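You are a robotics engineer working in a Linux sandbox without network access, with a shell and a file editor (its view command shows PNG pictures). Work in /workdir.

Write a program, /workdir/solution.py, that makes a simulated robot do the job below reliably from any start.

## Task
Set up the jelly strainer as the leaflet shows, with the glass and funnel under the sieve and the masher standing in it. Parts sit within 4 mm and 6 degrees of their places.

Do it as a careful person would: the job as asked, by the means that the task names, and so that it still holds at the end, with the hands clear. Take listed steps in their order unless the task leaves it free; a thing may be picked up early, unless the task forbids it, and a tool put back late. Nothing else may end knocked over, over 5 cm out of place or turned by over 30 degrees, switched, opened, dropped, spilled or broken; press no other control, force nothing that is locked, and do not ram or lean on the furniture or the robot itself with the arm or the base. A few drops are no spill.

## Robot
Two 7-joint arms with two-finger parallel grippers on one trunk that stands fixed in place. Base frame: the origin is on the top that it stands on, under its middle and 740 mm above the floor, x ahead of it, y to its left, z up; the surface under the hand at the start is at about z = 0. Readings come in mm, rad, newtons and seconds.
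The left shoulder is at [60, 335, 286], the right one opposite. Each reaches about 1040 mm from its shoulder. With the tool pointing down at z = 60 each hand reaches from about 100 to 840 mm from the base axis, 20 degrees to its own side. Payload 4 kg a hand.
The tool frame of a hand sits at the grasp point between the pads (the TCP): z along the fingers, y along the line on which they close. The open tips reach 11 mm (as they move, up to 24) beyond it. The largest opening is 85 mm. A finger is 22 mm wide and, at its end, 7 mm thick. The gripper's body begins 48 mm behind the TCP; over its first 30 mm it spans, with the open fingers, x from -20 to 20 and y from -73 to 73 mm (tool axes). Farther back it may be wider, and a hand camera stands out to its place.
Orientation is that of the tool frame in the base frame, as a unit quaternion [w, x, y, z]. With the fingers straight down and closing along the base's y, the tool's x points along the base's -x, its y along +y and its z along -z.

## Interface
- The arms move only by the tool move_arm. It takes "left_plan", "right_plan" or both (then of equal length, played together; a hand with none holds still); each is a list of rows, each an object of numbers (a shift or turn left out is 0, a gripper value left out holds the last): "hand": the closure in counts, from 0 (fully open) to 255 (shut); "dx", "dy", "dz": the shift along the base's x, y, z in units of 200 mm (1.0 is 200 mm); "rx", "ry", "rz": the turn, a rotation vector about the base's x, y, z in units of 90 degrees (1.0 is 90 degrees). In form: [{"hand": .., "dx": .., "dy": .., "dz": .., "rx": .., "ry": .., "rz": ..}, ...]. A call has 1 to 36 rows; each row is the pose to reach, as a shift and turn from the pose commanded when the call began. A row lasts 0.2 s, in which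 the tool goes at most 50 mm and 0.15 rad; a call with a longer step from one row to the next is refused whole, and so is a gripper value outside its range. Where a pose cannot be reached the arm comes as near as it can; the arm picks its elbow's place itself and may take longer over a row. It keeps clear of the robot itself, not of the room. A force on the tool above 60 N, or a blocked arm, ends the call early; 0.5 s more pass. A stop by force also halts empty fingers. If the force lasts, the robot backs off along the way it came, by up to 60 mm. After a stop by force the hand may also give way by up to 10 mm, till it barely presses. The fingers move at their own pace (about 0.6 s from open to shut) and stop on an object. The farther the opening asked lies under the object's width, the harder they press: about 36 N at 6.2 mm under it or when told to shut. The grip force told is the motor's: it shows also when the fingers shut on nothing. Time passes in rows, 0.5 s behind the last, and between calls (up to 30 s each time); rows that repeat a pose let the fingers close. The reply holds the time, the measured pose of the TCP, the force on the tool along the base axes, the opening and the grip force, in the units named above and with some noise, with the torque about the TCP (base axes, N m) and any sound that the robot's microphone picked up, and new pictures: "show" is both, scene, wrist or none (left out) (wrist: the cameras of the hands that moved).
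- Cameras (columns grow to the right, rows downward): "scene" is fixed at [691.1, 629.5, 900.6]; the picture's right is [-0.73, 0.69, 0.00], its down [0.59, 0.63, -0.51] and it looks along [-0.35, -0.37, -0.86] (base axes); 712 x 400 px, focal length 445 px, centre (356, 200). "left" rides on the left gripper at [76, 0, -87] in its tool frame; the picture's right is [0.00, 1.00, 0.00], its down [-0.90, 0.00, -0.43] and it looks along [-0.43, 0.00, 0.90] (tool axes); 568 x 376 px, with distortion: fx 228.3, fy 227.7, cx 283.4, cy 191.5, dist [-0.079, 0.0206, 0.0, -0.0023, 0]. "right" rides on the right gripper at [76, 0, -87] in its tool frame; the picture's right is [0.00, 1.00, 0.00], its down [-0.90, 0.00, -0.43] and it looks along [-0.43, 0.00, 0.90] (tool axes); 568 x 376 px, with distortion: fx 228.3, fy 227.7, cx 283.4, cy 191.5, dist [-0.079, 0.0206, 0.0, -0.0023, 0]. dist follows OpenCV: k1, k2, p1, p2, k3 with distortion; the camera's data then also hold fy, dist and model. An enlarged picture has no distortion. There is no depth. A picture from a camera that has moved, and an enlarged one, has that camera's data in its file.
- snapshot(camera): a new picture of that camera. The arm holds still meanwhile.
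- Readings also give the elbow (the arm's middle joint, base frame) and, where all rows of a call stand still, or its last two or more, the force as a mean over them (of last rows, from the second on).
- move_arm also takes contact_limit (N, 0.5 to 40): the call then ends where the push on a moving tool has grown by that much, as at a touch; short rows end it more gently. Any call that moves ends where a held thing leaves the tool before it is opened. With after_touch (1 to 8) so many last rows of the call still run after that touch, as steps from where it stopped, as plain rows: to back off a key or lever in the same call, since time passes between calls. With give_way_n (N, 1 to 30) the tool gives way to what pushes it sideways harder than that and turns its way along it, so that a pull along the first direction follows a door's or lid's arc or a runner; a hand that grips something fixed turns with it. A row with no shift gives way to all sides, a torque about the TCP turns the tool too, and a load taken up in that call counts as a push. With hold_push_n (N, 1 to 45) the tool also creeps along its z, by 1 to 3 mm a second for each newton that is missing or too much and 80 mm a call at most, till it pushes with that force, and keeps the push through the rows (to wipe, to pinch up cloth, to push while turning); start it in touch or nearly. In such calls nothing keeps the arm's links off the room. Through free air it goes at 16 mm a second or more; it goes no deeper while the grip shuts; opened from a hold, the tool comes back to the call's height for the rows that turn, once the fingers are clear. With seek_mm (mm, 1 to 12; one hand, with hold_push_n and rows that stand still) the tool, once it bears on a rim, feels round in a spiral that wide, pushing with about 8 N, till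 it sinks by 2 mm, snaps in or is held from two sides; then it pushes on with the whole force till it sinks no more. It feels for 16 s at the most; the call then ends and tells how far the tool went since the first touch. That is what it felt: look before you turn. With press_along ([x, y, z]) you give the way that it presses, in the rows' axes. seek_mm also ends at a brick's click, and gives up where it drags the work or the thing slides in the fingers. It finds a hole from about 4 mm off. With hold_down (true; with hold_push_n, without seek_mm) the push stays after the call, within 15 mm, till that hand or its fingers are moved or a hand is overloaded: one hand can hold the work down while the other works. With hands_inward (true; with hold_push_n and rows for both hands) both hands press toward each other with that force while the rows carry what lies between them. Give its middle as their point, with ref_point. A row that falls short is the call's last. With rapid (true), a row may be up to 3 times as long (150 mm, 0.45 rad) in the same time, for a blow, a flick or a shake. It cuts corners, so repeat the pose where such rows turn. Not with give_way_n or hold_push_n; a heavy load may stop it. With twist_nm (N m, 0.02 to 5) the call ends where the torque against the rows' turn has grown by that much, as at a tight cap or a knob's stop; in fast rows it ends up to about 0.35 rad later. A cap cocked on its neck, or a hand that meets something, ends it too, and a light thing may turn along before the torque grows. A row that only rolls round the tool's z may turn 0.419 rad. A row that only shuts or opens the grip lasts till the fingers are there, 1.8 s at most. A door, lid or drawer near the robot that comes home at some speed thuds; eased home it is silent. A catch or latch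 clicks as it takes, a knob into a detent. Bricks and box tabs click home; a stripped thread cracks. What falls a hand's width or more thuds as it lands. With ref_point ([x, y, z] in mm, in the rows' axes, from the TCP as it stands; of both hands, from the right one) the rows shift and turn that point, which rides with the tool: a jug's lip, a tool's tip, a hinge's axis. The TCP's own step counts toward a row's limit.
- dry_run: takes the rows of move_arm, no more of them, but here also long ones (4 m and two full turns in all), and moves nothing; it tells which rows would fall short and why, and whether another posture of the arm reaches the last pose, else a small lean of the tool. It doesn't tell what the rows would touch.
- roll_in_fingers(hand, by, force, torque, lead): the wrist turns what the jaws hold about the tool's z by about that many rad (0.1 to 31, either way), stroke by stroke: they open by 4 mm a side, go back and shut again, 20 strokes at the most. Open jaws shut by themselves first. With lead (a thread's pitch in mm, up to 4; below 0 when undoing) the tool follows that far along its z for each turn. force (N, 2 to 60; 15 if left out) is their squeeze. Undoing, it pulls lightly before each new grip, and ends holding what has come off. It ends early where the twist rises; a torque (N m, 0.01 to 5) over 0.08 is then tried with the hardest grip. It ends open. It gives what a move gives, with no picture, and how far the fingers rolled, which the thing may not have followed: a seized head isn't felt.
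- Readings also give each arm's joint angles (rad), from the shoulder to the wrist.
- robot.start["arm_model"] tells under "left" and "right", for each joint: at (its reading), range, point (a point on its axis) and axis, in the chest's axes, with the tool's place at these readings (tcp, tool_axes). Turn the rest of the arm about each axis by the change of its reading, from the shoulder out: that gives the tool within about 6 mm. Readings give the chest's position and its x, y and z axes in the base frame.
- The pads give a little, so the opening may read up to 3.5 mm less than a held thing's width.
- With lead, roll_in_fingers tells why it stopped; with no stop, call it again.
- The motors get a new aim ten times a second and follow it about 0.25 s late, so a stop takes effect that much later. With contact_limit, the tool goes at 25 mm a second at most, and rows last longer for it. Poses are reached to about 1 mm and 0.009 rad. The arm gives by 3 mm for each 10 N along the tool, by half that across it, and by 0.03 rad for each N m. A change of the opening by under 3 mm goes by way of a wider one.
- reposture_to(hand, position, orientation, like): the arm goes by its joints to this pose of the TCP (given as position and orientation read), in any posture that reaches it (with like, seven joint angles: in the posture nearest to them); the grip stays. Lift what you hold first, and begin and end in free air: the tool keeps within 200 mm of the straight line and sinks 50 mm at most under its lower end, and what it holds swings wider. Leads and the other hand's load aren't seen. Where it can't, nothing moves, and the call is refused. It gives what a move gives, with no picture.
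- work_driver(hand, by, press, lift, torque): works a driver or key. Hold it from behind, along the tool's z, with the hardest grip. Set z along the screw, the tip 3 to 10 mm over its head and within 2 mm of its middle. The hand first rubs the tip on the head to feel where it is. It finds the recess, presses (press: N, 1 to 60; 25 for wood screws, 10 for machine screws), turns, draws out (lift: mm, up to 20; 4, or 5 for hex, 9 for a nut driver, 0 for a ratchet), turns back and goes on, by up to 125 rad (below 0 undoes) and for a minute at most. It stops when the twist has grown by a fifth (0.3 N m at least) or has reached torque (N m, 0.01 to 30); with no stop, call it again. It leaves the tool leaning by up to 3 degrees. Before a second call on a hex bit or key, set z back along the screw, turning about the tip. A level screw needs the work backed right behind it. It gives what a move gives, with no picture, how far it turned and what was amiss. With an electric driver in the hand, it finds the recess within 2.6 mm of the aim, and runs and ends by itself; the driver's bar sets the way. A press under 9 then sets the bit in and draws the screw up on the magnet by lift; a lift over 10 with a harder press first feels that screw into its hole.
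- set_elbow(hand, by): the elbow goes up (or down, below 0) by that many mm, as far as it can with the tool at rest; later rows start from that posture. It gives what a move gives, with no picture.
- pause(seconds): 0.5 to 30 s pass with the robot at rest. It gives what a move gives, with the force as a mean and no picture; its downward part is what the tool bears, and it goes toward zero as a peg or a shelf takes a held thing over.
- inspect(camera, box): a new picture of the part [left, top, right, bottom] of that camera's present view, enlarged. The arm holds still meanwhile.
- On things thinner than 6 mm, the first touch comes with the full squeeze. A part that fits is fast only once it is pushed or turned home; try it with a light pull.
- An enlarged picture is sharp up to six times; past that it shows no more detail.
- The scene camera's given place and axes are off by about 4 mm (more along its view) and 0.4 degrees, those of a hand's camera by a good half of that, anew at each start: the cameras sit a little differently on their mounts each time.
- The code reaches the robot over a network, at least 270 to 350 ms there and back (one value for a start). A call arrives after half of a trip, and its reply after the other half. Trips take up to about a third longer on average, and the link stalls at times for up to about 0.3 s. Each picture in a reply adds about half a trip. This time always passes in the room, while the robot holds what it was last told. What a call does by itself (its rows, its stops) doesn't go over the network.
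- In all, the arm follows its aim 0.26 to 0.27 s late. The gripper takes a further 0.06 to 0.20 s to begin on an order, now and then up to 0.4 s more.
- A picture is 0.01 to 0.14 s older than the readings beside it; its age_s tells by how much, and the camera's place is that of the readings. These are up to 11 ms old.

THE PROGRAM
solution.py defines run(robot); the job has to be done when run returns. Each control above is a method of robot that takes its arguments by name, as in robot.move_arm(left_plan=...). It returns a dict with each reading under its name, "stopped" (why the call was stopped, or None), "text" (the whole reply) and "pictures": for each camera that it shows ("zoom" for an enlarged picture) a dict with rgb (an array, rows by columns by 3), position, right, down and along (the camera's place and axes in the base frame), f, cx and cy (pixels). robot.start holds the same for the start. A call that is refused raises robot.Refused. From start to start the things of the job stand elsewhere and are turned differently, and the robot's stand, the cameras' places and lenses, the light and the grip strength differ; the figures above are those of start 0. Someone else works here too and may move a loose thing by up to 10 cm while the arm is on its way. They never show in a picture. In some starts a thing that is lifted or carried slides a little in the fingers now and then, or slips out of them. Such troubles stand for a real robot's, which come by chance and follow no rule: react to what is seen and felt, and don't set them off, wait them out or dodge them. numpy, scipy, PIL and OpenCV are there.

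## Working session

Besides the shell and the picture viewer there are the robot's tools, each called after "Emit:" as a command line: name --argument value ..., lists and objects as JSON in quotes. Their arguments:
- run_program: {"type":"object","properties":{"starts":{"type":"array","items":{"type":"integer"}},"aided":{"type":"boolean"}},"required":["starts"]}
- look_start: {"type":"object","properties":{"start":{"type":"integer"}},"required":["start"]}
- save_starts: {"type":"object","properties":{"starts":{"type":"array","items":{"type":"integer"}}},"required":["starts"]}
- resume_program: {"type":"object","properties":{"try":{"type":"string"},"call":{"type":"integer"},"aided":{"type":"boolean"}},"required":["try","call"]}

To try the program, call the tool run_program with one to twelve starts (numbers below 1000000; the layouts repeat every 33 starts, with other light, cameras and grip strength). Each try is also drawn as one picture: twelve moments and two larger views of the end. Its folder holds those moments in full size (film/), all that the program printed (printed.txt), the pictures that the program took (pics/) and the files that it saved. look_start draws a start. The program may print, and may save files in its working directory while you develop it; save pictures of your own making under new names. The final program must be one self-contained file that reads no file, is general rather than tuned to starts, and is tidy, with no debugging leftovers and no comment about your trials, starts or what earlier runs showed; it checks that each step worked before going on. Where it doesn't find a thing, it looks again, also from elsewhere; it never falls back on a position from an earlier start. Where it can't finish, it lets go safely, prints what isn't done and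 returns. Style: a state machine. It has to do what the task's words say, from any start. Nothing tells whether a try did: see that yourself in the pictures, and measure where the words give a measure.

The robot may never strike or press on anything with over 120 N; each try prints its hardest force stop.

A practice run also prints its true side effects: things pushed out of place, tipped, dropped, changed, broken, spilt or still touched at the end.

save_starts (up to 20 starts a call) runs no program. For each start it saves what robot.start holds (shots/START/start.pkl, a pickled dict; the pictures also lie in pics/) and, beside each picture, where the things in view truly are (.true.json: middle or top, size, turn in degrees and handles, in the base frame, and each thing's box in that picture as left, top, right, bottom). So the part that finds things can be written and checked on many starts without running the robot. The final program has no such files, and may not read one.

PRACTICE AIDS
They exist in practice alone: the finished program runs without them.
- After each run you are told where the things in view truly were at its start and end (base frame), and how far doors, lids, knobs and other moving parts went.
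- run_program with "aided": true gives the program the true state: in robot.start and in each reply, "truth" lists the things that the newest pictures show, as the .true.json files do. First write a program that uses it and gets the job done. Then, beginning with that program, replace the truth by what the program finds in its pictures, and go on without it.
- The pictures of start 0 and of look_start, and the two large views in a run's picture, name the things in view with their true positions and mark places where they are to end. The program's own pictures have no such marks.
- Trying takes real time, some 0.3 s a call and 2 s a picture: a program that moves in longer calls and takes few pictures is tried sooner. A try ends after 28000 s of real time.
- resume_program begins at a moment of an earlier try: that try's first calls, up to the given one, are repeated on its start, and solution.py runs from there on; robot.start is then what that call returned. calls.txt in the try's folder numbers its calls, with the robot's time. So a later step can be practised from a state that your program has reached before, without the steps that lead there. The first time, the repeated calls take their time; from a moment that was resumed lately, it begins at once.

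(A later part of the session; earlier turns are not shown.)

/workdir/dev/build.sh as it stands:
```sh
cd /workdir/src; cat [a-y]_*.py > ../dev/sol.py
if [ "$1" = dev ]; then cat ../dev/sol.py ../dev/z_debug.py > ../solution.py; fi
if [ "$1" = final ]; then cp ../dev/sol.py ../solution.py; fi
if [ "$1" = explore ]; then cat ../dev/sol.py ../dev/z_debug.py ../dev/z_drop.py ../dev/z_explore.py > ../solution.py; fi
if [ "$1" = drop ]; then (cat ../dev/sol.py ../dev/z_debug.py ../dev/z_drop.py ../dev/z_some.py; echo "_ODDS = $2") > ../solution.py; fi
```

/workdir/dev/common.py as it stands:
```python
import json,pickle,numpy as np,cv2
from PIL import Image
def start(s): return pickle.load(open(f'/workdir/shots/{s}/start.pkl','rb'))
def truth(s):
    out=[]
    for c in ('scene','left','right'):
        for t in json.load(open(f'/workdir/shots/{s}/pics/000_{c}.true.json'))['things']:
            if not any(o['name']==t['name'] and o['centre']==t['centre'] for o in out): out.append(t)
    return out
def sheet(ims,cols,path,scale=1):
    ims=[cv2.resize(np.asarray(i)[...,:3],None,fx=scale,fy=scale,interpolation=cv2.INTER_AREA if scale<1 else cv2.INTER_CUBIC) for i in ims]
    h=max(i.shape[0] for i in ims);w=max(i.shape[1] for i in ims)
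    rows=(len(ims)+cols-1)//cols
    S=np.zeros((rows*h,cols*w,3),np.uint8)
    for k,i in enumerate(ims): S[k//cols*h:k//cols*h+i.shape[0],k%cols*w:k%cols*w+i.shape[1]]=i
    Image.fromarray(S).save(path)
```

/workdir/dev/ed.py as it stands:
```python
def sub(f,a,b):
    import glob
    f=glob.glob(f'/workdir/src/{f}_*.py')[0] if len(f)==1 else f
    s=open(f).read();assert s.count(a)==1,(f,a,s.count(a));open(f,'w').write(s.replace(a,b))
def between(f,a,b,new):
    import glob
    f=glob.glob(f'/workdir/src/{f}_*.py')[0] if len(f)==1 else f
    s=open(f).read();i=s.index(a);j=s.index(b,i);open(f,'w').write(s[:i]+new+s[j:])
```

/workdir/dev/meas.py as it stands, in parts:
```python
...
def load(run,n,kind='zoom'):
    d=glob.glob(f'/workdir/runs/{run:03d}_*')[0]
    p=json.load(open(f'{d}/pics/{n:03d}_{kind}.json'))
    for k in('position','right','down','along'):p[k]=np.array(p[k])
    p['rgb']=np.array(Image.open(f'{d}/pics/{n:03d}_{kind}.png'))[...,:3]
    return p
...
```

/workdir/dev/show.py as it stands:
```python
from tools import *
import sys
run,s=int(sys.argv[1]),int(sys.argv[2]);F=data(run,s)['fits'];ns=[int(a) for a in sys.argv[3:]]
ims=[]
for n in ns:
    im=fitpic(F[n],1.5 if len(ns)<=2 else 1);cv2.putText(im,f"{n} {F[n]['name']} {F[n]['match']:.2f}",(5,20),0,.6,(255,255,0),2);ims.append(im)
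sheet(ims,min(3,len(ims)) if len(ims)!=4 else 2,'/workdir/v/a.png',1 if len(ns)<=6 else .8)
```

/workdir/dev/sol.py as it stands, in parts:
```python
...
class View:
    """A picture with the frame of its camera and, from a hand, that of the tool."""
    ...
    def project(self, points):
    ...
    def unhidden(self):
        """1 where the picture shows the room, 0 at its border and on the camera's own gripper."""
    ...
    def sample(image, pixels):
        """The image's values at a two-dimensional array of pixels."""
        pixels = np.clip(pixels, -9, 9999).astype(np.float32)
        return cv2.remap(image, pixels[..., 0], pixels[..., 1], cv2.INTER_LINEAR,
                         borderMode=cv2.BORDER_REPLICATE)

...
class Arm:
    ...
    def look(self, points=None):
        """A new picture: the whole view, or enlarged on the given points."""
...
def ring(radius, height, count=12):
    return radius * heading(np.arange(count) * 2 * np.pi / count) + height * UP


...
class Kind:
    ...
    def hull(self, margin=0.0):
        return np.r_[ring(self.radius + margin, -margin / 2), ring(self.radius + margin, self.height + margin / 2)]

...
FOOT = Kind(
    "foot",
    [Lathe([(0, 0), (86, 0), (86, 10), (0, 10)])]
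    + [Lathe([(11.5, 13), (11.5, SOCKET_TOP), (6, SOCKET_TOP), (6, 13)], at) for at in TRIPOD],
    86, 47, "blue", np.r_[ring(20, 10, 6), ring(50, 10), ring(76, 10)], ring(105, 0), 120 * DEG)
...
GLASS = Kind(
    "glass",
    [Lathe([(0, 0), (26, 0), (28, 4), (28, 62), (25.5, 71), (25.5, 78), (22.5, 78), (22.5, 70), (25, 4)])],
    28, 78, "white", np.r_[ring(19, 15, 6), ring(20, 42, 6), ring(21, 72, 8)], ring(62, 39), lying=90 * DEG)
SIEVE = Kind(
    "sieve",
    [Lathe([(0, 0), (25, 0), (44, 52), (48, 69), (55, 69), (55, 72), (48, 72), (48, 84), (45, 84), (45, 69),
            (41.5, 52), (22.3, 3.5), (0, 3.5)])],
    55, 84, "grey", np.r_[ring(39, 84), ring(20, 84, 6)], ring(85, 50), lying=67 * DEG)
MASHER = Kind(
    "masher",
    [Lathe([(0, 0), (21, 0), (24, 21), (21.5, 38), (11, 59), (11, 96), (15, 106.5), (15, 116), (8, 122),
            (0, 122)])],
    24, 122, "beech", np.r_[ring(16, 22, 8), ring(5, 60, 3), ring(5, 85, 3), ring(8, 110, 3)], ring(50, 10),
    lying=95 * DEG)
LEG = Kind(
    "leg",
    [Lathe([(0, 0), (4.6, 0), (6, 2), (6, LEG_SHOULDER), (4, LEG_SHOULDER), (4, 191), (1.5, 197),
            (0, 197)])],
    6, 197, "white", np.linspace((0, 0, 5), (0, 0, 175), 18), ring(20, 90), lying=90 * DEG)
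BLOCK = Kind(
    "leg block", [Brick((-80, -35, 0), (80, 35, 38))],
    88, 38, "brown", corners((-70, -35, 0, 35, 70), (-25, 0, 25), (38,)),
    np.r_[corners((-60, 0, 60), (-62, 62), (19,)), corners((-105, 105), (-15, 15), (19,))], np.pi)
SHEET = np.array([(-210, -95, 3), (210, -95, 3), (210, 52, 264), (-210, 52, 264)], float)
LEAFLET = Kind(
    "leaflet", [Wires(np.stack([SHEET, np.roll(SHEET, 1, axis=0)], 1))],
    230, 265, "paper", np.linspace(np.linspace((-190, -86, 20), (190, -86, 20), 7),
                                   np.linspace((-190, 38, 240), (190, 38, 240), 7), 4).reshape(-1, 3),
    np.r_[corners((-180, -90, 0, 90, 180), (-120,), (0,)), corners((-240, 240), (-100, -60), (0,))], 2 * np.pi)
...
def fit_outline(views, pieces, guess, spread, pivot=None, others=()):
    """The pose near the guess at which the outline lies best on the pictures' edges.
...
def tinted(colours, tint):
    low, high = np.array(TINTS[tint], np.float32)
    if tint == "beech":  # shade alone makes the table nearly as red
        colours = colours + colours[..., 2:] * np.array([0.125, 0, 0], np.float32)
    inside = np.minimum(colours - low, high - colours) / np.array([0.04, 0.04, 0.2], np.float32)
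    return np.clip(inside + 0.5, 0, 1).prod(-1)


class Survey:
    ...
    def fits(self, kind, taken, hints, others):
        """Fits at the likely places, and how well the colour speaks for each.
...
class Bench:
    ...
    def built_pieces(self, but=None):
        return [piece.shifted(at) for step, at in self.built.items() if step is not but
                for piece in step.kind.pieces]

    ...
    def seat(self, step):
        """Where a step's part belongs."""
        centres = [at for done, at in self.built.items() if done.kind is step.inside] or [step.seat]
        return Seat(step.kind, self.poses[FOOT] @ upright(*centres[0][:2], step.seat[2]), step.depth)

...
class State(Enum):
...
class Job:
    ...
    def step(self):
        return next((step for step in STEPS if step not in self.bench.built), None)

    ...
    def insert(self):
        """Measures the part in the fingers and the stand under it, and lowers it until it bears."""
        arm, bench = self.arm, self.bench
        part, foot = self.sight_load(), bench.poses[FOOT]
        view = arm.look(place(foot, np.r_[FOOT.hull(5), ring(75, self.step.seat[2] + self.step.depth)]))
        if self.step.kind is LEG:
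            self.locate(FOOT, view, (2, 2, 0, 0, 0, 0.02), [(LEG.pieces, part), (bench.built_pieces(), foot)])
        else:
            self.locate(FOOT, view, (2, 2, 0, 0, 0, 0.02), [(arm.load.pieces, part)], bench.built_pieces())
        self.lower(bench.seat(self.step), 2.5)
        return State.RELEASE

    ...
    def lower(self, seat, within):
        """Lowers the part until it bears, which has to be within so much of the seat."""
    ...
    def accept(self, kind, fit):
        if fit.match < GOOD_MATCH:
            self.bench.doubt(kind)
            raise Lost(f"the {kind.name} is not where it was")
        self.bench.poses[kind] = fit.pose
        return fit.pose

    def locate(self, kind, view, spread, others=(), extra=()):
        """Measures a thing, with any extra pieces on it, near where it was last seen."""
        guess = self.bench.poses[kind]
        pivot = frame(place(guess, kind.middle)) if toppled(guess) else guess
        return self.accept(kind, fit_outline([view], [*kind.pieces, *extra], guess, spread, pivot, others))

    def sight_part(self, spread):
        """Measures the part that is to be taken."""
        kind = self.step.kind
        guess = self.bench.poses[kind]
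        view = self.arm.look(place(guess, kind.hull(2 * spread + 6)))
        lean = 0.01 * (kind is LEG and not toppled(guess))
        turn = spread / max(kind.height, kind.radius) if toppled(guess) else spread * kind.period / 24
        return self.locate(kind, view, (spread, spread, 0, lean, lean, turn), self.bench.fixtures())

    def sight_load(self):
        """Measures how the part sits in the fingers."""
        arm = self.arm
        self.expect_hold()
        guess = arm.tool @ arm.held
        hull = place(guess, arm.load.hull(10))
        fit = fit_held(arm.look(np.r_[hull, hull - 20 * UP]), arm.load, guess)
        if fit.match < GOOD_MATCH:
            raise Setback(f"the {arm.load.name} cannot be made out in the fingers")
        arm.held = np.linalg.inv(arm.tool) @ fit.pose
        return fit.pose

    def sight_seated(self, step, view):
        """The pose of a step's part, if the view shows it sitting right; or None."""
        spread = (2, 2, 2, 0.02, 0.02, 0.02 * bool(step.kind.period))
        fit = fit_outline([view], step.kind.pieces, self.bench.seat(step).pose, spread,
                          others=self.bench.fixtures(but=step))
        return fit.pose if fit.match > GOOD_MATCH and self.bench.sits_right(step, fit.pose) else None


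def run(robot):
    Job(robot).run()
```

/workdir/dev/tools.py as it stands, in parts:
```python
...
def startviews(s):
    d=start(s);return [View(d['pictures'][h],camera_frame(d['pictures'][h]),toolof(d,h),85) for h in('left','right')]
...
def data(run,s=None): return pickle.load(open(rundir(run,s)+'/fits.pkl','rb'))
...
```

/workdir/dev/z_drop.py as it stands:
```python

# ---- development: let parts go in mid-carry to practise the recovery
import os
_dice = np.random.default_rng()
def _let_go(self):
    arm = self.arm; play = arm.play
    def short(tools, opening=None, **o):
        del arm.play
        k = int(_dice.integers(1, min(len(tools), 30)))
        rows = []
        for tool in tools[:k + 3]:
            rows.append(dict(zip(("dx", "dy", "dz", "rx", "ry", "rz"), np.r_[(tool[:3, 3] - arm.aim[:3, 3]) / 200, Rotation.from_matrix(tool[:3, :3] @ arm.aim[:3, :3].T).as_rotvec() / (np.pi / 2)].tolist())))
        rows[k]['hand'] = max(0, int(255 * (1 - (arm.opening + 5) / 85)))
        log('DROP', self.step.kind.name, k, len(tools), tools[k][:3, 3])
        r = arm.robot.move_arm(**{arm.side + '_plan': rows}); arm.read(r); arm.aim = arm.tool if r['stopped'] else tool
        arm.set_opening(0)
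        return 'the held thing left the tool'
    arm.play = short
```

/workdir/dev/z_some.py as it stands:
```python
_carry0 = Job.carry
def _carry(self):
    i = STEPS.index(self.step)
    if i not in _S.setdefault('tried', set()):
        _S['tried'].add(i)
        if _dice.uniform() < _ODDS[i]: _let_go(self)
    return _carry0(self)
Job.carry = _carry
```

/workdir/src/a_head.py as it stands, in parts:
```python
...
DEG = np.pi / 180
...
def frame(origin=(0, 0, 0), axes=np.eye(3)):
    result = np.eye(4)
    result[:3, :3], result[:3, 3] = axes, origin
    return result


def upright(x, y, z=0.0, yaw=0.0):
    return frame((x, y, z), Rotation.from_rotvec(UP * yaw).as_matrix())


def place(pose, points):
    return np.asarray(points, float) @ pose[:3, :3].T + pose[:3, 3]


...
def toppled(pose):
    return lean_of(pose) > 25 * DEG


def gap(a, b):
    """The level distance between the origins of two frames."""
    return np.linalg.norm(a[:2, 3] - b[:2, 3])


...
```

```bash
cd /workdir/dev; cat ../runs/01[3-9]*/log.txt | grep -E "fit [0-9]+ foot" | sed -E 's/.* m([0-9.]+) n([0-9]+) .*/\2 \1/' | sort -n | head -24 | tr '\n' ';'; python - <<'E'
from ed import *
between('i','''        arm, bench = self.arm, self.bench
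        part, foot = self.sight_load()''','''        return State.RELEASE''','''        self.sight_load()
        self.sight_stand()
        self.lower(self.bench.seat(self.step), 2.5)
''')
sub('i','''        arm.held = np.linalg.inv(arm.tool) @ fit.pose
        return fit.pose
''','''        arm.held = np.linalg.inv(arm.tool) @ fit.pose

    def sight_stand(self):
        """Measures the stand under the held part, unless that hides it."""
        arm, foot, built = self.arm, self.bench.poses[FOOT], self.bench.built_pieces()
        view = arm.look(place(foot, np.r_[FOOT.hull(5), ring(75, self.step.seat[2] + self.step.depth)]))
        pieces, hiding = (FOOT.pieces, built) if arm.load is LEG else (FOOT.pieces + built, [])
        fit = fit_outline([view], pieces, foot, (2, 2, 0, 0, 0, 0.02),
                          others=[(arm.load.pieces, arm.tool @ arm.held), (hiding, foot)])
        if fit.points > 40:
            self.accept(FOOT, fit)
''')
between('i','    def locate(','    def sight_part(','''    def locate(self, kind, view, spread, others=()):
        """Measures a thing near where it was last seen."""
        guess = self.bench.poses[kind]
        pivot = frame(place(guess, kind.middle)) if toppled(guess) else guess
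        return self.accept(kind, fit_outline([view], kind.pieces, guess, spread, pivot, others))

''')
E
sh build.sh dev; cat summ.py
```

```text
0 0.00;0 0.00;0 0.00;0 0.00;0 0.00;0 0.00;0 0.00;9 0.81;17 0.22;47 0.69;58 0.68;94 0.87;99 0.75;105 0.79;128 0.83;128 0.87;129 0.80;129 0.84;131 0.79;131 0.82;133 0.77;136 0.83;137 0.78;137 0.89;import re,sys,glob,numpy as np
for d in sorted(sum((glob.glob(f'/workdir/runs/{int(a):03d}_*') for a in sys.argv[1:]),[])):
    st='';out=[];prev=None
    for l in open(d+'/log.txt'):
        m=re.match(r'\[(\d+) \d+\] ([A-Z_]+) ',l)
        if m and m[2] not in('SETBACK','REFUSED'):st=m[2]
        m=re.search(r'fit (\d+) (\S+) .*?m([\d.]+) n(\d+) \[(.*?)\] d \[(.*?)\] \[(.*?)\]',l)
        if m:
            dd=np.array(m[6].split(),float);r=np.array(m[7].split(),float);ma=float(m[3])
            if st!='CALIBRATE' and (ma<.5 or (st!='APPROACH' and (np.linalg.norm(dd)>(5 if m[2]=='sieve' and st=='INSERT' else 3) or np.linalg.norm(r)>3))): out.append(f"{st[:3]}{m[1]} {m[2]} m{ma} d{np.linalg.norm(dd):.1f} r{np.linalg.norm(r):.1f}")
        if 'calib' in l and 'miss' in l and float(l.split()[-1])>.3: out.append('miss'+l.split()[-1])
        if 'SETBACK' in l or 'REFUSED' in l or 'TEXT' in l or 'sound' in l or ('stopped' in l and 'as much as' not in l): out.append('<'+re.sub(r' +',' ',re.sub(r'q \[.*?\]','',l.strip()))[:200]+'>')
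    print(d.split('/')[-1],'; '.join(out))
```

Emit:
run_program --starts '[29,30,32,37,69,40]' --aided true

```text
start 29: the program ran to its end; ended at 802 s after 365 calls; force stops 0; side effects: none; picture: runs/020_start29/film.png
truly, at the start (base frame, mm): strainer foot middle [295.0, 9.0, 24.0], turned 8.0 degrees; strainer leg middle [367.0, 259.0, 107.0], turned -103.0 degrees; strainer leg middle [355.0, 211.0, 107.0], turned -103.0 degrees; strainer leg middle [344.0, 162.0, 107.0], turned -103.0 degrees; jelly glass middle [95.0, 50.0, 39.0], turned -174.0 degrees; jam funnel middle [202.0, 255.0, 23.0], turned -117.0 degrees; sieve hoop middle [197.0, -207.0, 8.0], turned 102.0 degrees; cone sieve middle [433.0, -303.0, 42.0], turned 109.0 degrees; wooden masher middle [350.0, -147.0, 61.0], turned -155.0 degrees; leaflet middle [596.0, 41.0, 133.0], turned -71.0 degrees; leg block middle [355.0, 211.0, 19.0], turned -103.0 degrees; windfall quince middle [603.0, -426.0, 42.0], turned -90.0 degrees; windfall quince middle [521.0, -511.0, 42.0], turned 10.0 degrees; windfall quince middle [645.0, -528.0, 37.0], turned -40.0 degrees
truly, at the end (base frame, mm): strainer foot middle [295.0, 9.0, 24.0], turned 8.0 degrees; strainer leg middle [367.0, 259.0, 107.0], turned -103.0 degrees; strainer leg middle [355.0, 211.0, 107.0], turned -103.0 degrees; strainer leg middle [359.0, -17.0, 112.0], turned -133.0 degrees; jelly glass middle [295.0, 9.0, 52.0], turned -174.0 degrees; jam funnel middle [295.0, 10.0, 100.0], turned -117.0 degrees; sieve hoop middle [197.0, -207.0, 8.0], turned 102.0 degrees; cone sieve middle [433.0, -303.0, 42.0], turned 109.0 degrees; wooden masher middle [350.0, -147.0, 61.0], turned -155.0 degrees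; leg block middle [355.0, 211.0, 19.0], turned -103.0 degrees
approach: the leg is not where it was
approach: the leg is not where it was
approach: the leg is not where it was
approach: the leg is not where it was
approach: the leg is not where it was
approach: the leg is not where it was
approach: the leg is not where it was
approach: the leg is not where it was
approach: the leg is not where it was
approach: the leg is not where it was
approach: the leg is not where it was
approach: the leg is not where it was
approach: the leg is not where it was
approach: the leg is not where it was
Not in place: leg, leg, hoop, sieve, masher

start 30: the program ran to its end; ended at 492 s after 231 calls; force stops 0; side effects: none; picture: runs/020_start30/film.png
truly, at the start (base frame, mm): strainer foot middle [242.0, -8.0, 24.0], turned -89.0 degrees; strainer leg middle [368.0, 268.0, 107.0], turned -101.0 degrees; strainer leg middle [359.0, 218.0, 107.0], turned -101.0 degrees; strainer leg middle [350.0, 169.0, 107.0], turned -101.0 degrees; jelly glass middle [245.0, 153.0, 39.0], turned -52.0 degrees; jam funnel middle [8.0, 188.0, 23.0], turned 154.0 degrees; sieve hoop middle [208.0, -197.0, 8.0], turned -85.0 degrees; cone sieve middle [368.0, -382.0, 42.0], turned 165.0 degrees; wooden masher middle [395.0, -203.0, 61.0], turned -125.0 degrees; leaflet middle [587.0, -53.0, 133.0], turned -96.0 degrees; leg block middle [359.0, 218.0, 19.0], turned -101.0 degrees; windfall quince middle [603.0, -426.0, 42.0], turned -90.0 degrees; windfall quince middle [521.0, -511.0, 42.0], turned 10.0 degrees; windfall quince middle [645.0, -528.0, 37.0], turned -40.0 degrees
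truly, at the end (base frame, mm): strainer foot middle [242.0, -8.0, 24.0], turned -89.0 degrees; strainer leg middle [208.0, -69.0, 112.0], turned -101.0 degrees; strainer leg middle [206.0, 52.0, 112.0], turned -102.0 degrees; strainer leg middle [312.0, -6.0, 112.0], turned -146.0 degrees; jelly glass middle [243.0, -9.0, 52.0], turned -52.0 degrees; jam funnel middle [244.0, -9.0, 100.0], turned 154.0 degrees; sieve hoop middle [256.0, -8.0, 199.0], turned -89.0 degrees; cone sieve middle [243.0, -9.0, 180.0], turned 165.0 degrees; wooden masher middle [242.0, -9.0, 203.0], turned -125.0 degrees; leg block middle [359.0, 218.0, 19.0], turned -101.0 degrees
The strainer is set up.

start 32: the program ran to its end; ended at 890 s after 378 calls; force stops 0; side effects: none; picture: runs/020_start32/film.png
truly, at the start (base frame, mm): strainer foot middle [258.0, 2.0, 24.0], turned -89.0 degrees; strainer leg middle [337.0, 236.0, 107.0], turned -61.0 degrees; strainer leg middle [361.0, 193.0, 107.0], turned -61.0 degrees; strainer leg middle [385.0, 149.0, 107.0], turned -61.0 degrees; jelly glass middle [71.0, 91.0, 39.0], turned 164.0 degrees; jam funnel middle [211.0, 309.0, 23.0], turned 21.0 degrees; sieve hoop middle [264.0, -188.0, 8.0], turned -90.0 degrees; cone sieve middle [213.0, -378.0, 42.0], turned 130.0 degrees; wooden masher middle [399.0, -254.0, 61.0], turned 17.0 degrees; leg block middle [361.0, 193.0, 19.0], turned -61.0 degrees; windfall quince middle [603.0, -426.0, 42.0], turned -90.0 degrees; leaflet middle [573.0, -30.0, 133.0], turned -98.0 degrees; windfall quince middle [521.0, -511.0, 42.0], turned 10.0 degrees; windfall quince middle [645.0, -528.0, 37.0], turned -40.0 degrees; stewing pan middle [580.0, 505.0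, 46.0], turned 75.0 degrees
truly, at the end (base frame, mm): strainer foot middle [258.0, 2.0, 24.0], turned -89.0 degrees; strainer leg middle [224.0, -59.0, 112.0], turned -61.0 degrees; strainer leg middle [222.0, 62.0, 112.0], turned -61.0 degrees; strainer leg middle [328.0, 3.0, 112.0], turned -31.0 degrees; jelly glass middle [258.0, 1.0, 52.0], turned 149.0 degrees; jam funnel middle [258.0, 1.0, 100.0], turned 21.0 degrees; sieve hoop middle [271.0, 2.0, 199.0], turned -89.0 degrees; cone sieve middle [258.0, 1.0, 180.0], turned 134.0 degrees; wooden masher middle [259.0, 2.0, 203.0], turned 18.0 degrees; leg block middle [361.0, 193.0, 19.0], turned -61.0 degrees
carry: stopped in row 9 (left hand): the held thing left the tool; the commanded pose is now the measured one
carry: stopped in row 7 (right hand): the held thing left the tool; the commanded pose is now the measured one
carry: stopped in row 8 (left hand): the held thing left the tool; the commanded pose is now the measured one
grasp: the fingers, 0 mm apart, do not hold the sieve
The strainer is set up.

start 37: the program ran to its end; ended at 717 s after 321 calls; force stops 0; side effects: none; picture: runs/020_start37/film.png
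truly, at the start (base frame, mm): strainer foot middle [298.0, -90.0, 24.0], turned 6.0 degrees; strainer leg middle [413.0, 164.0, 107.0], turned -116.0 degrees; strainer leg middle [391.0, 119.0, 107.0], turned -116.0 degrees; strainer leg middle [369.0, 74.0, 107.0], turned -116.0 degrees; jelly glass middle [267.0, 59.0, 39.0], turned -81.0 degrees; jam funnel middle [185.0, 217.0, 23.0], turned 46.0 degrees; sieve hoop middle [100.0, -192.0, 8.0], turned -86.0 degrees; cone sieve middle [246.0, -389.0, 42.0], turned 64.0 degrees; wooden masher middle [401.0, -297.0, 61.0], turned 12.0 degrees; leaflet middle [584.0, -174.0, 133.0], turned -89.0 degrees; leg block middle [391.0, 119.0, 19.0], turned -116.0 degrees; windfall quince middle [603.0, -526.0, 42.0], turned -90.0 degrees; windfall quince middle [521.0, -611.0, 42.0], turned 10.0 degrees
truly, at the end (base frame, mm): strainer foot middle [298.0, -90.0, 24.0], turned 6.0 degrees; strainer leg middle [241.0, -132.0, 112.0], turned -116.0 degrees; strainer leg middle [290.0, -21.0, 112.0], turned -116.0 degrees; strainer leg middle [362.0, -119.0, 112.0], turned -116.0 degrees; jelly glass middle [299.0, -91.0, 52.0], turned -81.0 degrees; jam funnel middle [299.0, -90.0, 100.0], turned 46.0 degrees; sieve hoop middle [311.0, -96.0, 199.0], turned -114.0 degrees; cone sieve middle [300.0, -90.0, 180.0], turned 64.0 degrees; wooden masher middle [300.0, -91.0, 203.0], turned 8.0 degrees; leg block middle [391.0, 119.0, 19.0], turned -116.0 degrees
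carry: stopped in row 7 (left hand): the held thing left the tool; the commanded pose is now the measured one
carry: stopped in row 9 (left hand): the held thing left the tool; the commanded pose is now the measured one
The strainer is set up.

start 69: the program ran to its end; ended at 490 s after 230 calls; force stops 0; side effects: none; picture: runs/020_start69/film.png
truly, at the start (base frame, mm): strainer foot middle [265.0, -291.0, 24.0], turned -84.0 degrees; strainer leg middle [304.0, -43.0, 107.0], turned -87.0 degrees; strainer leg middle [306.0, -93.0, 107.0], turned -87.0 degrees; strainer leg middle [309.0, -143.0, 107.0], turned -87.0 degrees; jelly glass middle [63.0, -105.0, 39.0], turned 119.0 degrees; jam funnel middle [299.0, 58.0, 23.0], turned 83.0 degrees; sieve hoop middle [185.0, -554.0, 8.0], turned 44.0 degrees; cone sieve middle [439.0, -592.0, 42.0], turned 37.0 degrees; wooden masher middle [455.0, -175.0, 61.0], turned -79.0 degrees; stewing pan middle [580.0, 205.0, 46.0], turned 75.0 degrees; leaflet middle [644.0, -268.0, 133.0], turned -96.0 degrees
truly, at the end (base frame, mm): strainer foot middle [265.0, -291.0, 24.0], turned -84.0 degrees; strainer leg middle [237.0, -355.0, 112.0], turned -89.0 degrees; strainer leg middle [223.0, -234.0, 112.0], turned -27.0 degrees; strainer leg middle [334.0, -283.0, 112.0], turned -91.0 degrees; jelly glass middle [264.0, -291.0, 52.0], turned 74.0 degrees; jam funnel middle [266.0, -291.0, 100.0], turned -7.0 degrees; sieve hoop middle [258.0, -280.0, 199.0], turned 36.0 degrees; cone sieve middle [266.0, -290.0, 180.0], turned 62.0 degrees; wooden masher middle [266.0, -292.0, 203.0], turned -79.0 degrees; stewing pan middle [580.0, 205.0, 46.0], turned 75.0 degrees
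insert: the hoop stopped 4 mm short of its seat
carry: stopped in row 12 (right hand): the held thing left the tool; the commanded pose is now the measured one
The strainer is set up.

start 40: the program ran to its end; ended at 556 s after 249 calls; force stops 0; side effects: none; picture: runs/020_start40/film.png
truly, at the start (base frame, mm): strainer foot middle [241.0, 59.0, 24.0], turned -89.0 degrees; strainer leg middle [414.0, 294.0, 107.0], turned -95.0 degrees; strainer leg middle [409.0, 244.0, 107.0], turned -95.0 degrees; strainer leg middle [405.0, 194.0, 107.0], turned -95.0 degrees; jelly glass middle [312.0, 198.0, 39.0], turned 0.0 degrees; jam funnel middle [230.0, 332.0, 23.0], turned 51.0 degrees; sieve hoop middle [185.0, -136.0, 8.0], turned 0.0 degrees; cone sieve middle [271.0, -305.0, 42.0], turned 90.0 degrees; wooden masher middle [407.0, -85.0, 61.0], turned 115.0 degrees; leg block middle [410.0, 244.0, 19.0], turned -95.0 degrees; leaflet middle [632.0, 39.0, 133.0], turned -96.0 degrees; stewing pan middle [580.0, 555.0, 46.0], turned 75.0 degrees; windfall quince middle [603.0, -376.0, 42.0], turned -90.0 degrees; windfall quince middle [521.0, -461.0, 42.0], turned 10.0 degrees
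truly, at the end (base frame, mm): strainer foot middle [241.0, 59.0, 24.0], turned -89.0 degrees; strainer leg middle [207.0, -2.0, 112.0], turned -95.0 degrees; strainer leg middle [205.0, 119.0, 112.0], turned -95.0 degrees; strainer leg middle [311.0, 60.0, 112.0], turned -95.0 degrees; jelly glass middle [242.0, 59.0, 52.0], turned -16.0 degrees; jam funnel middle [242.0, 61.0, 100.0], turned 51.0 degrees; sieve hoop middle [235.0, 70.0, 199.0], turned 31.0 degrees; cone sieve middle [241.0, 60.0, 180.0], turned 89.0 degrees; wooden masher middle [241.0, 59.0, 203.0], turned 115.0 degrees; windfall quince middle [521.0, -461.0, 42.0], turned 10.0 degrees
approach: the glass is not where it was
The strainer is set up.
```

```bash
cd /workdir/dev; OMP_NUM_THREADS=1 python story.py 020 2>&1 | cut -c1-420; grep -E "fit [0-9]+ leg|stock" ../runs/020_start29/log.txt | sed -E 's/ +/ /g; s/.hoop.*(.leg block.: \([^)]*\)).*/\1/' | cut -c1-150 | head -8; OMP_NUM_THREADS=1 python show.py 20 29 22 
```

```text
== 020_start29
<80 APP: leg is not where it was> AUD24 m.67 l0/0 e1 d1; AUD25 m.80 l0/0 e0 d0; APP26 m.15 l0/0 e25 d13; <102 APP: leg is not where it was> APP27 m.18 l0/0 e14 d10; <121 APP: leg is not where it was> APP28 m.29 l0/0 e17 d11; <142 APP: leg is not where it was> APP29 m.23 l0/0 e33 d1; <161 APP: leg is not where it was> APP30 m.22 l1/0 e13 d9; <180 APP: leg is not where it was> APP31 m.73 l0/0 e1 d3; GRA32 m.73 l0/0 e1 
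<223 APP: leg is not where it was> AUD38 m.70 l0/0 e1 d1; AUD39 m.77 l0/0 e1 d1; AUD40 m.59 l0/0 e1 d0; APP41 m.29 l1/0 e33 d6; <244 APP: leg is not where it was> APP42 m.11 l0 e? d5; <262 APP: leg is not where it was> APP43 m.15 l0 e? d10; <281 APP: leg is not where it was> APP44 m.16 l0/0 e35 d12; <301 APP: leg is not where it was> APP45 m.17 l0 e? d8; <322 APP: leg is not where it was> APP46 m.18 l0 e? d5; <343 AP
== 020_start30
== 020_start32
<157 CAR: row 9 (left hand): held thing left tool> AUD39f m.57 l0/0 e2 d1; AUD40 m.66 l0/0 e2 d1; AUD41 m.77 l0/0 e1 d1; AUD42 m.75 l0/0 e2 d0; AUD43 m.81 l0/0 e2 d0; AUD44 m.86 l0/0 e2 d0; EXA45 m.83 l0/0 e14 @247,-189,0; APP46 m.86 l0/0 e14 d0; GRA47 m.77 l0/0 e13 d0; <195 CAR: row 7 (right hand): held thing left tool> AUD49 m.61 l0/0 e2 d1; AUD50 m.77 l0/0 e2 d1; AUD51 m.76 l0/0 e3 d0; AUD52 m.80 l0/0 e2 d0; AUD53
<298 GRA: fingers, 0 mm apart, do not hold sieve> AUD74 m.60 l1/0 e2 d3; AUD75 m.74 l0/0 e2 d2; AUD76 m.64 l1/0 e2 d2; AUD77 m.80 l0/0 e2 d0; AUD78 m.82 l1/0 e3 d1; AUD79 m.85 l0/0 e13 d2; EXA80 m.75 l0/0 e0 @219,-376,-0; APP81 m.76 l0/0 e0 d0; GRA82 m.80 l0/0 e1 d0; INS83 m.79 l4/4 e1 d7; INS84f m.55 l0/0 e1 d2; CHE85 m.78 l0/0 e1 d1; 
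== 020_start37
<168 CAR: row 7 (left hand): held thing left tool> AUD40 m.79 l0/0 e1 d1; AUD41 m.79 l0/0 e1 d0; AUD42 m.74 l0/0 e1 d0; AUD43 m.78 l0/0 e0 d0; AUD44 m.79 l0/0 e1 d0; EXA45 m.83 l0/0 e13 @93,-186,1; APP46 m.81 l0/0 e12 d1; GRA47 m.77 l0/0 e12 d0; <214 CAR: row 9 (left hand): held thing left tool> AUD48f m.58 l0/0 e1 d0; AUD49 m.80 l0/0 e1 d1; AUD50 m.79 l0/0 e1 d0; AUD51 m.72 l0/0 e1 d1; AUD52 m.75 l0/0 e1 d0; AUD53 m
== 020_start40
<40 APP: glass is not where it was> EXA13 m.58 l0/0 e1 @301,291,-1; APP14 m.57 l0/0 e1 d1; GRA15 m.48 l0/0 e1 d0; INS16 m.56 l0/0 e1 d1; CHE18 m.64 l0/0 e0 d1; 
== 020_start69
<138 INS: hoop stopped 4 mm short of its seat> INS35 m.77 l0/1 e12 d5; CHE37 m.72 l0/0 e12 d0; 
<160 CAR: row 12 (right hand): held thing left tool> AUD41 m.91 l0/0 e1 d1; AUD42 m.71 l0/0 e1 d2; AUD43 m.72 l0/0 e0 d0; AUD44 m.84 l0/0 e1 d0; AUD45 m.87 l0/0 e1 d0; AUD46 m.86 l0/0 e12 d2; EXA47 m.58 l66/66 e1 @360,-512,23; APP48 m.61 l66/66 e1 d1; GRA49 m.71 l66/66 e1 d3; INS50 m.76 l2/2 e1 d2; INS51f m.00 l0/0 e1 d0; CHE52 m.76 l0/0 e1 d1; 
[13 27] stock {'foot': (298, 7, -22), 'leg block': (441, 481, 83)
[80 182] fit 22 leg m0.17 n86 [447.53 424.18 8. ] d [13.04 -6.96 0. ] [ 0.22 0.36 -0. ] lean 0.4
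[95 206] stock {'foot': (295, 9, -22), 'leg block': (364, 166, 168)
[102 235] fit 26 leg m0.15 n84 [318.64 163.79 8. ] d [ 3.86 -12.47 0. ] [ 0.19 0.02 -0. ] lean 0.2 E[-25.3 1.5 -0.5] 0
[118 259] stock {'foot': (294, 10, -22), 'leg block': (373, 161, 167)
[121 272] fit 27 leg m0.18 n84 [333.82 171.97 8. ] d [ 9.84 -0.45 0. ] [ 0.18 0.29 -0. ] lean 0.3 E[-9.7 9.7 -0.5] 0
[136 293] stock {'foot': (294, 10, -22), 'leg block': (367, 170, -175)
[142 317] fit 28 leg m0.29 n96 [326.76 161.92 8. ] d [ 9.95 -3.89 0. ] [-0.09 0.29 0. ] lean 0.3 E[-16.7 0.1 -0.5] 0
```

View /workdir/v/a.png

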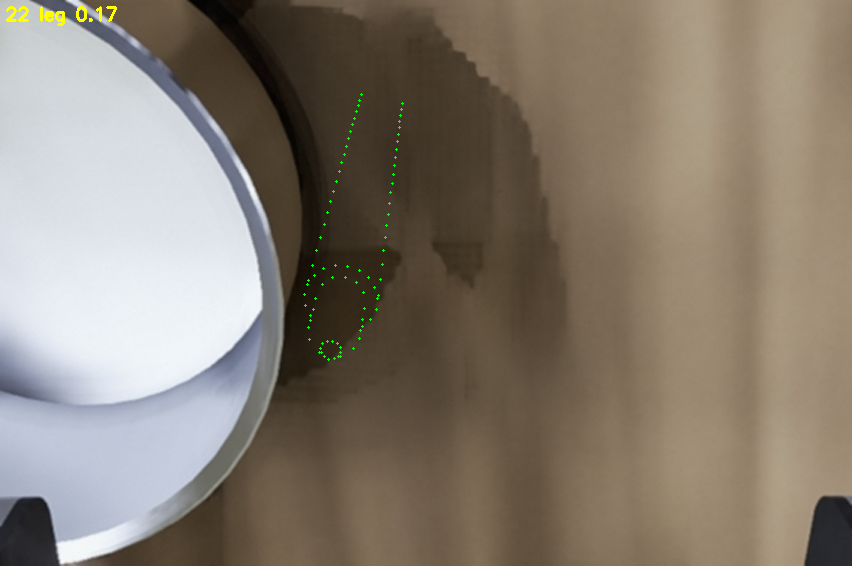

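```bash
cd /workdir/dev; cat survey_run.py | head -30; grep -n "def sheet" -A8 common.py; ls ../runs | cut -c1-3 | uniq -c | tr '\n' ' '; OMP_NUM_THREADS=1 python - <<'E'
from tools import *
V=[View(*v) for v in data(20,29)['surveys'][0]]
ims=[]
B=upright(355,211,0,-103*DEG)
for v in V:
    px=v.project(place(B,BLOCK.body))[None];s=v.sample(v.unhidden,px)[0]>.5
    if s.sum()>10:
        print(v.table_colour,np.median(v.sample(v.colour,px)[0][s],0)-v.table_colour)
        ims+=[v.picture['rgb'],np.dstack([np.uint8(255*tinted(v.colour-v.table_colour,'brown'))]*3)]
sheet(ims[:6],2,'/workdir/v/a.png',.8)
E
```

```text
import pickle
def run(robot):
    np.set_printoptions(precision=2,suppress=True,linewidth=150)
    arms=sorted([Arm(robot,s) for s in('left','right')],key=lambda a:a.pose[1]*a.outward)
    out=[]
    for arm,other in (arms,arms[::-1]):
        s=arm.outward
        for k,g in enumerate(([450,s*220,400,np.pi,25*DEG,0],[230,s*130,380,np.pi,0,0],arm.rest)):
            r=arm.chain.route(arm.joints,arm.pose,np.array(g),hand_balls(85),MAST+other.chain.rods(other.joints))
            if r is None: print('no route',arm.side,k);continue
            t=arm.glide(r[0]);print(arm.side[0],k,t,arm.joints,abs(arm.joints-r[1][-1]).max().round(2))
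            v=arm.look();out.append(('wide',arm.side,v.picture,arm.tool,arm.opening))
            if k:
                v=arm.look(place(arm.tool,[(11,-56,14),(11,56,14),(-11,50,-15),(-11,-50,-15)]));out.append(('fingers',arm.side,v.picture,arm.tool,arm.opening))
    pickle.dump(out,open('views.pkl','wb'))
    import os
    print('.'*1500)
10:def sheet(ims,cols,path,scale=1):
11-    ims=[cv2.resize(np.asarray(i)[...,:3],None,fx=scale,fy=scale,interpolation=cv2.INTER_AREA if scale<1 else cv2.INTER_CUBIC) for i in ims]
12-    h=max(i.shape[0] for i in ims);w=max(i.shape[1] for i in ims)
13-    rows=(len(ims)+cols-1)//cols
14-    S=np.zeros((rows*h,cols*w,3),np.uint8)
15-    for k,i in enumerate(ims): S[k//cols*h:k//cols*h+i.shape[0],k%cols*w:k%cols*w+i.shape[1]]=i
16-    Image.fromarray(S).save(path)
      1 003       1 004       1 005       1 006       3 007       1 008       1 010       1 011       1 012       1 013       4 014       6 015       8 016       4 017       4 018       4 019       6 020 [ 0.08 -0.13  5.17] [ 0.16 -0.04 -0.49]
[ 0.07 -0.12  5.21] [ 0.19 -0.07 -0.66]
[ 0.07 -0.11  5.15] [ 0.18 -0.07 -0.57]
[ 0.07 -0.11  5.21] [ 0.17 -0.05 -0.51]
[ 0.08 -0.11  5.29] [ 0.18 -0.07 -0.6 ]
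[ 0.08 -0.11  5.29] [ 0.2  -0.08 -0.55]
```

View /workdir/v/a.png

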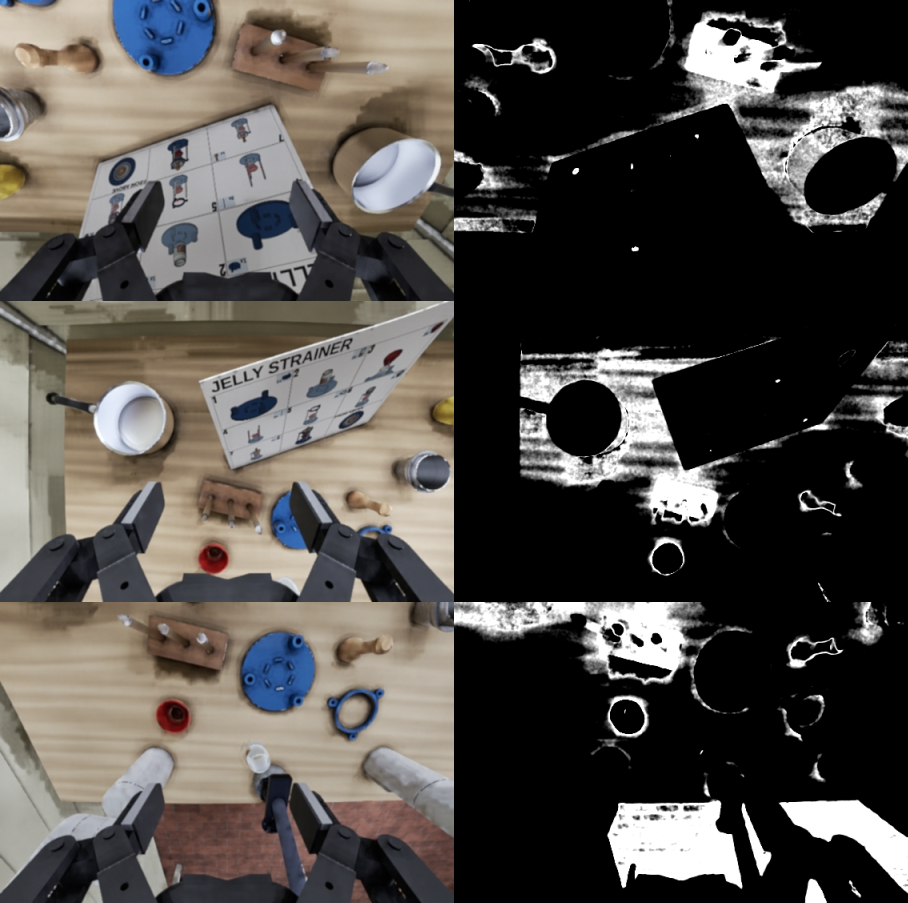

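Emit:
save_starts --starts '[29,62,95,128,161,41,42,43,44,45,47,48,49,50,51,52,53,54,55,56]'

```text
shots/29: start.pkl, pics/000_scene.true.json, pics/000_right.true.json, pics/000_left.true.json
shots/62: start.pkl, pics/000_scene.true.json, pics/000_right.true.json, pics/000_left.true.json
shots/95: start.pkl, pics/000_scene.true.json, pics/000_right.true.json, pics/000_left.true.json
shots/128: start.pkl, pics/000_scene.true.json, pics/000_right.true.json, pics/000_left.true.json
shots/161: start.pkl, pics/000_scene.true.json, pics/000_right.true.json, pics/000_left.true.json
shots/41: start.pkl, pics/000_scene.true.json, pics/000_right.true.json, pics/000_left.true.json
shots/42: start.pkl, pics/000_scene.true.json, pics/000_right.true.json, pics/000_left.true.json
shots/43: start.pkl, pics/000_scene.true.json, pics/000_right.true.json, pics/000_left.true.json
shots/44: start.pkl, pics/000_scene.true.json, pics/000_right.true.json, pics/000_left.true.json
shots/45: start.pkl, pics/000_scene.true.json, pics/000_right.true.json, pics/000_left.true.json
shots/47: start.pkl, pics/000_scene.true.json, pics/000_right.true.json, pics/000_left.true.json
shots/48: start.pkl, pics/000_scene.true.json, pics/000_right.true.json, pics/000_left.true.json
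shots/49: start.pkl, pics/000_scene.true.json, pics/000_right.true.json, pics/000_left.true.json
shots/50: start.pkl, pics/000_scene.true.json, pics/000_right.true.json, pics/000_left.true.json
shots/51: start.pkl, pics/000_scene.true.json, pics/000_right.true.json, pics/000_left.true.json
shots/52: start.pkl, pics/000_scene.true.json, pics/000_right.true.json, pics/000_left.true.json
shots/53: start.pkl, pics/000_scene.true.json, pics/000_right.true.json, pics/000_left.true.json
shots/54: start.pkl, pics/000_scene.true.json, pics/000_right.true.json, pics/000_left.true.json
shots/55: start.pkl, pics/000_scene.true.json, pics/000_right.true.json, pics/000_left.true.json
shots/56: start.pkl, pics/000_scene.true.json, pics/000_right.true.json, pics/000_left.true.json
```

Emit:
save_starts --starts '[57,58,59,60,61,63,64,65,67,68,71,72,73,74,75,76,77,78,80,81]'

```text
shots/57: start.pkl, pics/000_scene.true.json, pics/000_right.true.json, pics/000_left.true.json
shots/58: start.pkl, pics/000_scene.true.json, pics/000_right.true.json, pics/000_left.true.json
shots/59: start.pkl, pics/000_scene.true.json, pics/000_right.true.json, pics/000_left.true.json
shots/60: start.pkl, pics/000_scene.true.json, pics/000_right.true.json, pics/000_left.true.json
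shots/61: start.pkl, pics/000_scene.true.json, pics/000_right.true.json, pics/000_left.true.json
shots/63: start.pkl, pics/000_scene.true.json, pics/000_right.true.json, pics/000_left.true.json
shots/64: start.pkl, pics/000_scene.true.json, pics/000_right.true.json, pics/000_left.true.json
shots/65: start.pkl, pics/000_scene.true.json, pics/000_right.true.json, pics/000_left.true.json
shots/67: start.pkl, pics/000_scene.true.json, pics/000_right.true.json, pics/000_left.true.json
shots/68: start.pkl, pics/000_scene.true.json, pics/000_right.true.json, pics/000_left.true.json
shots/71: start.pkl, pics/000_scene.true.json, pics/000_right.true.json, pics/000_left.true.json
shots/72: start.pkl, pics/000_scene.true.json, pics/000_right.true.json, pics/000_left.true.json
shots/73: start.pkl, pics/000_scene.true.json, pics/000_right.true.json, pics/000_left.true.json
shots/74: start.pkl, pics/000_scene.true.json, pics/000_right.true.json, pics/000_left.true.json
shots/75: start.pkl, pics/000_scene.true.json, pics/000_right.true.json, pics/000_left.true.json
shots/76: start.pkl, pics/000_scene.true.json, pics/000_right.true.json, pics/000_left.true.json
shots/77: start.pkl, pics/000_scene.true.json, pics/000_right.true.json, pics/000_left.true.json
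shots/78: start.pkl, pics/000_scene.true.json, pics/000_right.true.json, pics/000_left.true.json
shots/80: start.pkl, pics/000_scene.true.json, pics/000_right.true.json, pics/000_left.true.json
shots/81: start.pkl, pics/000_scene.true.json, pics/000_right.true.json, pics/000_left.true.json
```

```bash
cd /workdir/dev; cat common.py | head -9; cat f3.py; sed -n 40,50p tools.py
```

```text
import json,pickle,numpy as np,cv2
from PIL import Image
def start(s): return pickle.load(open(f'/workdir/shots/{s}/start.pkl','rb'))
def truth(s):
    out=[]
    for c in ('scene','left','right'):
        for t in json.load(open(f'/workdir/shots/{s}/pics/000_{c}.true.json'))['things']:
            if not any(o['name']==t['name'] and o['centre']==t['centre'] for o in out): out.append(t)
    return out
from tools import *
import sys
def test(s,V):
    S=Survey(V);T={NAMES[t['name']]:truepose(t) for t in truth(s) if t['name'] in NAMES}
    taken=MAST[:1]+[Rod((60,y,0),(60,y,99),50) for y in(330,-330)];o=[]
    for k in(FOOT,HOOP,FUNNEL,BLOCK,SIEVE,GLASS,MASHER,LEAFLET):
        if k not in T: continue
        vis=max(v.sample(v.unhidden,v.project(place(T[k],k.body))[None]).mean() for v in V)
        if vis>.8:
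            r=S.find(k,taken)
            o.append(f"{k.name[-4:]} "+('none' if not r else f"{'!!!' if gap(r[0][1].pose,T[k])>15 else ''}{gap(r[0][1].pose,T[k]):.0f}"+(f"/{abs(wrap(yaw_of(r[0][1].pose)-yaw_of(T[k]),k.period))/DEG:.0f}" if k.period else '')+' '+','.join(f"{c*100:.0f}:{f.match*100:.0f}" for c,f in r[:2])))
        if k is not LEAFLET: taken.append(Slab(T[k],k.height,radius=k.radius) if k is not BLOCK else Slab(T[k],38,(80,35)))
    print(s,'|'.join(o))
for s in (0,2,3):
    t=time.time();test(s,startviews(s)+[View(p,camera_frame(p),tool,op) for k,h,p,tool,op in pickle.load(open(f'../runs/007_start{s}/views.pkl','rb')) if k=='wide']);print(time.time()-t)
for s in range(4,16): test(s,startviews(s))
    for q in sorted(int(x.split('/')[-1]) for x in glob.glob('/workdir/shots/*')):
        if q%33==s%33:
            for t in truth(q):
                k=NAMES.get(t['name'])
                if k and not any(gap(truepose(t),p)<10 for p in T.get(k,[])): T.setdefault(k,[]).append(truepose(t))
    if BLOCK not in T: T[BLOCK]=[upright(306,-93,0,93*DEG)]
    return T
KINDS={k.name:k for k in NAMES.values()}
def drops():
    return [dict(r,run=d.split('/')[-2]) for d in sorted(glob.glob('/workdir/runs/*/drops.pkl')) for r in pickle.load(open(d,'rb')) if r.get('zoom')]
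```

```bash
cd /workdir/dev; cat > ds.py <<'E'
from tools import *
import functools,os
layout=functools.lru_cache(None)(layout)
def sets(shots=True):
    out=[]
    for d in sorted(glob.glob('/workdir/runs/*/fits.pkl')):
        r,s=d.split('/')[-2].split('_start')
        if int(r)>=11: out.append((int(r),int(s)))
    if shots: out+=[(0,int(x.split('/')[-1])) for x in sorted(glob.glob('/workdir/shots/*'))]
    return out
def views(r,s):
    if not r: return startviews(s)
    S=data(r,s).get('surveys')
    return [View(*v) for v in S[0]] if S else []
E
cat > c1.py <<'E'
from ds import *
import matplotlib;matplotlib.use('Agg');import matplotlib.pyplot as plt
E
python c1.py 2>&1 | tail -1; cat > c1.py <<'E'
from ds import *
rng=np.random.default_rng(0);D=defaultdict(list)
for r,s in sets():
    T=layout(s%33)
    for v in views(r,s):
        occ=np.zeros(v.unhidden.shape,np.uint8)
        for k,ps in T.items():
            for p in ps:
                cv2.fillConvexPoly(occ,cv2.convexHull(v.project(place(p,k.hull(3) if k is not LEAFLET else np.r_[SHEET,SHEET*(1.05,-1,0),SHEET*1.05])).round().astype(np.int32)),1)
        for k in(BLOCK,MASHER,GLASS,SIEVE):
            px=v.project(place(T[k][0],k.body))[None];m=v.sample(v.unhidden,px)[0]>.5
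            if m.mean()>.8 and gap(v.camera,T[k][0])<400: D[k.name].append(np.median(v.sample(v.colour,px)[0][m],0)-v.table_colour)
        y0=T[LEAFLET][0][1,3];P=np.c_[rng.uniform(200,680,25),rng.uniform(y0-350,y0+400,25),np.zeros(25)];px=v.project(P)[None]
        m=(v.sample(v.unhidden,px)[0]>.5)&(v.sample(occ,px)[0]==0);D['table']+=list(v.sample(cv2.blur(v.colour,(5,5)),px)[0][m]-v.table_colour)
pickle.dump(dict(D),open('/tmp/col.pkl','wb'))
E
OMP_NUM_THREADS=1 python c1.py; cat > c2.py <<'E'
from tools import *
D=pickle.load(open('/tmp/col.pkl','rb'));ims=[]
for j,(lo,hi) in((1,(-.35,.4)),(2,(-1.4,.6))):
    im=np.full((560,620,3),255,np.uint8);f=lambda a,b:(int((a+.3)/.65*620),int(560-(b-lo)/(hi-lo)*560))
    for a in np.arange(-.3,.35,.1):cv2.line(im,f(a,lo),f(a,hi),(220,)*3);cv2.putText(im,f'{a:.1f}',f(a,lo+.01),0,.4,(0,0,0))
    for b in np.arange(-1.4,.6,.1*j):cv2.line(im,f(-.3,b),f(.35,b),(220,)*3);cv2.putText(im,f'{b:.1f}',f(-.3,b),0,.4,(0,0,0))
    for k,c in(('table',(150,150,150)),('leg block',(200,0,0)),('masher',(255,160,0)),('glass',(0,180,0)),('sieve',(0,0,255))):
        for p in D[k]:cv2.circle(im,f(p[0],p[j]),1 if k=='table' else 2,c,-1)
    ims.append(im)
sheet(ims,2,'/workdir/v/a.png')
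E
python c2.py
```

```text
ModuleNotFoundError: No module named 'matplotlib'
```

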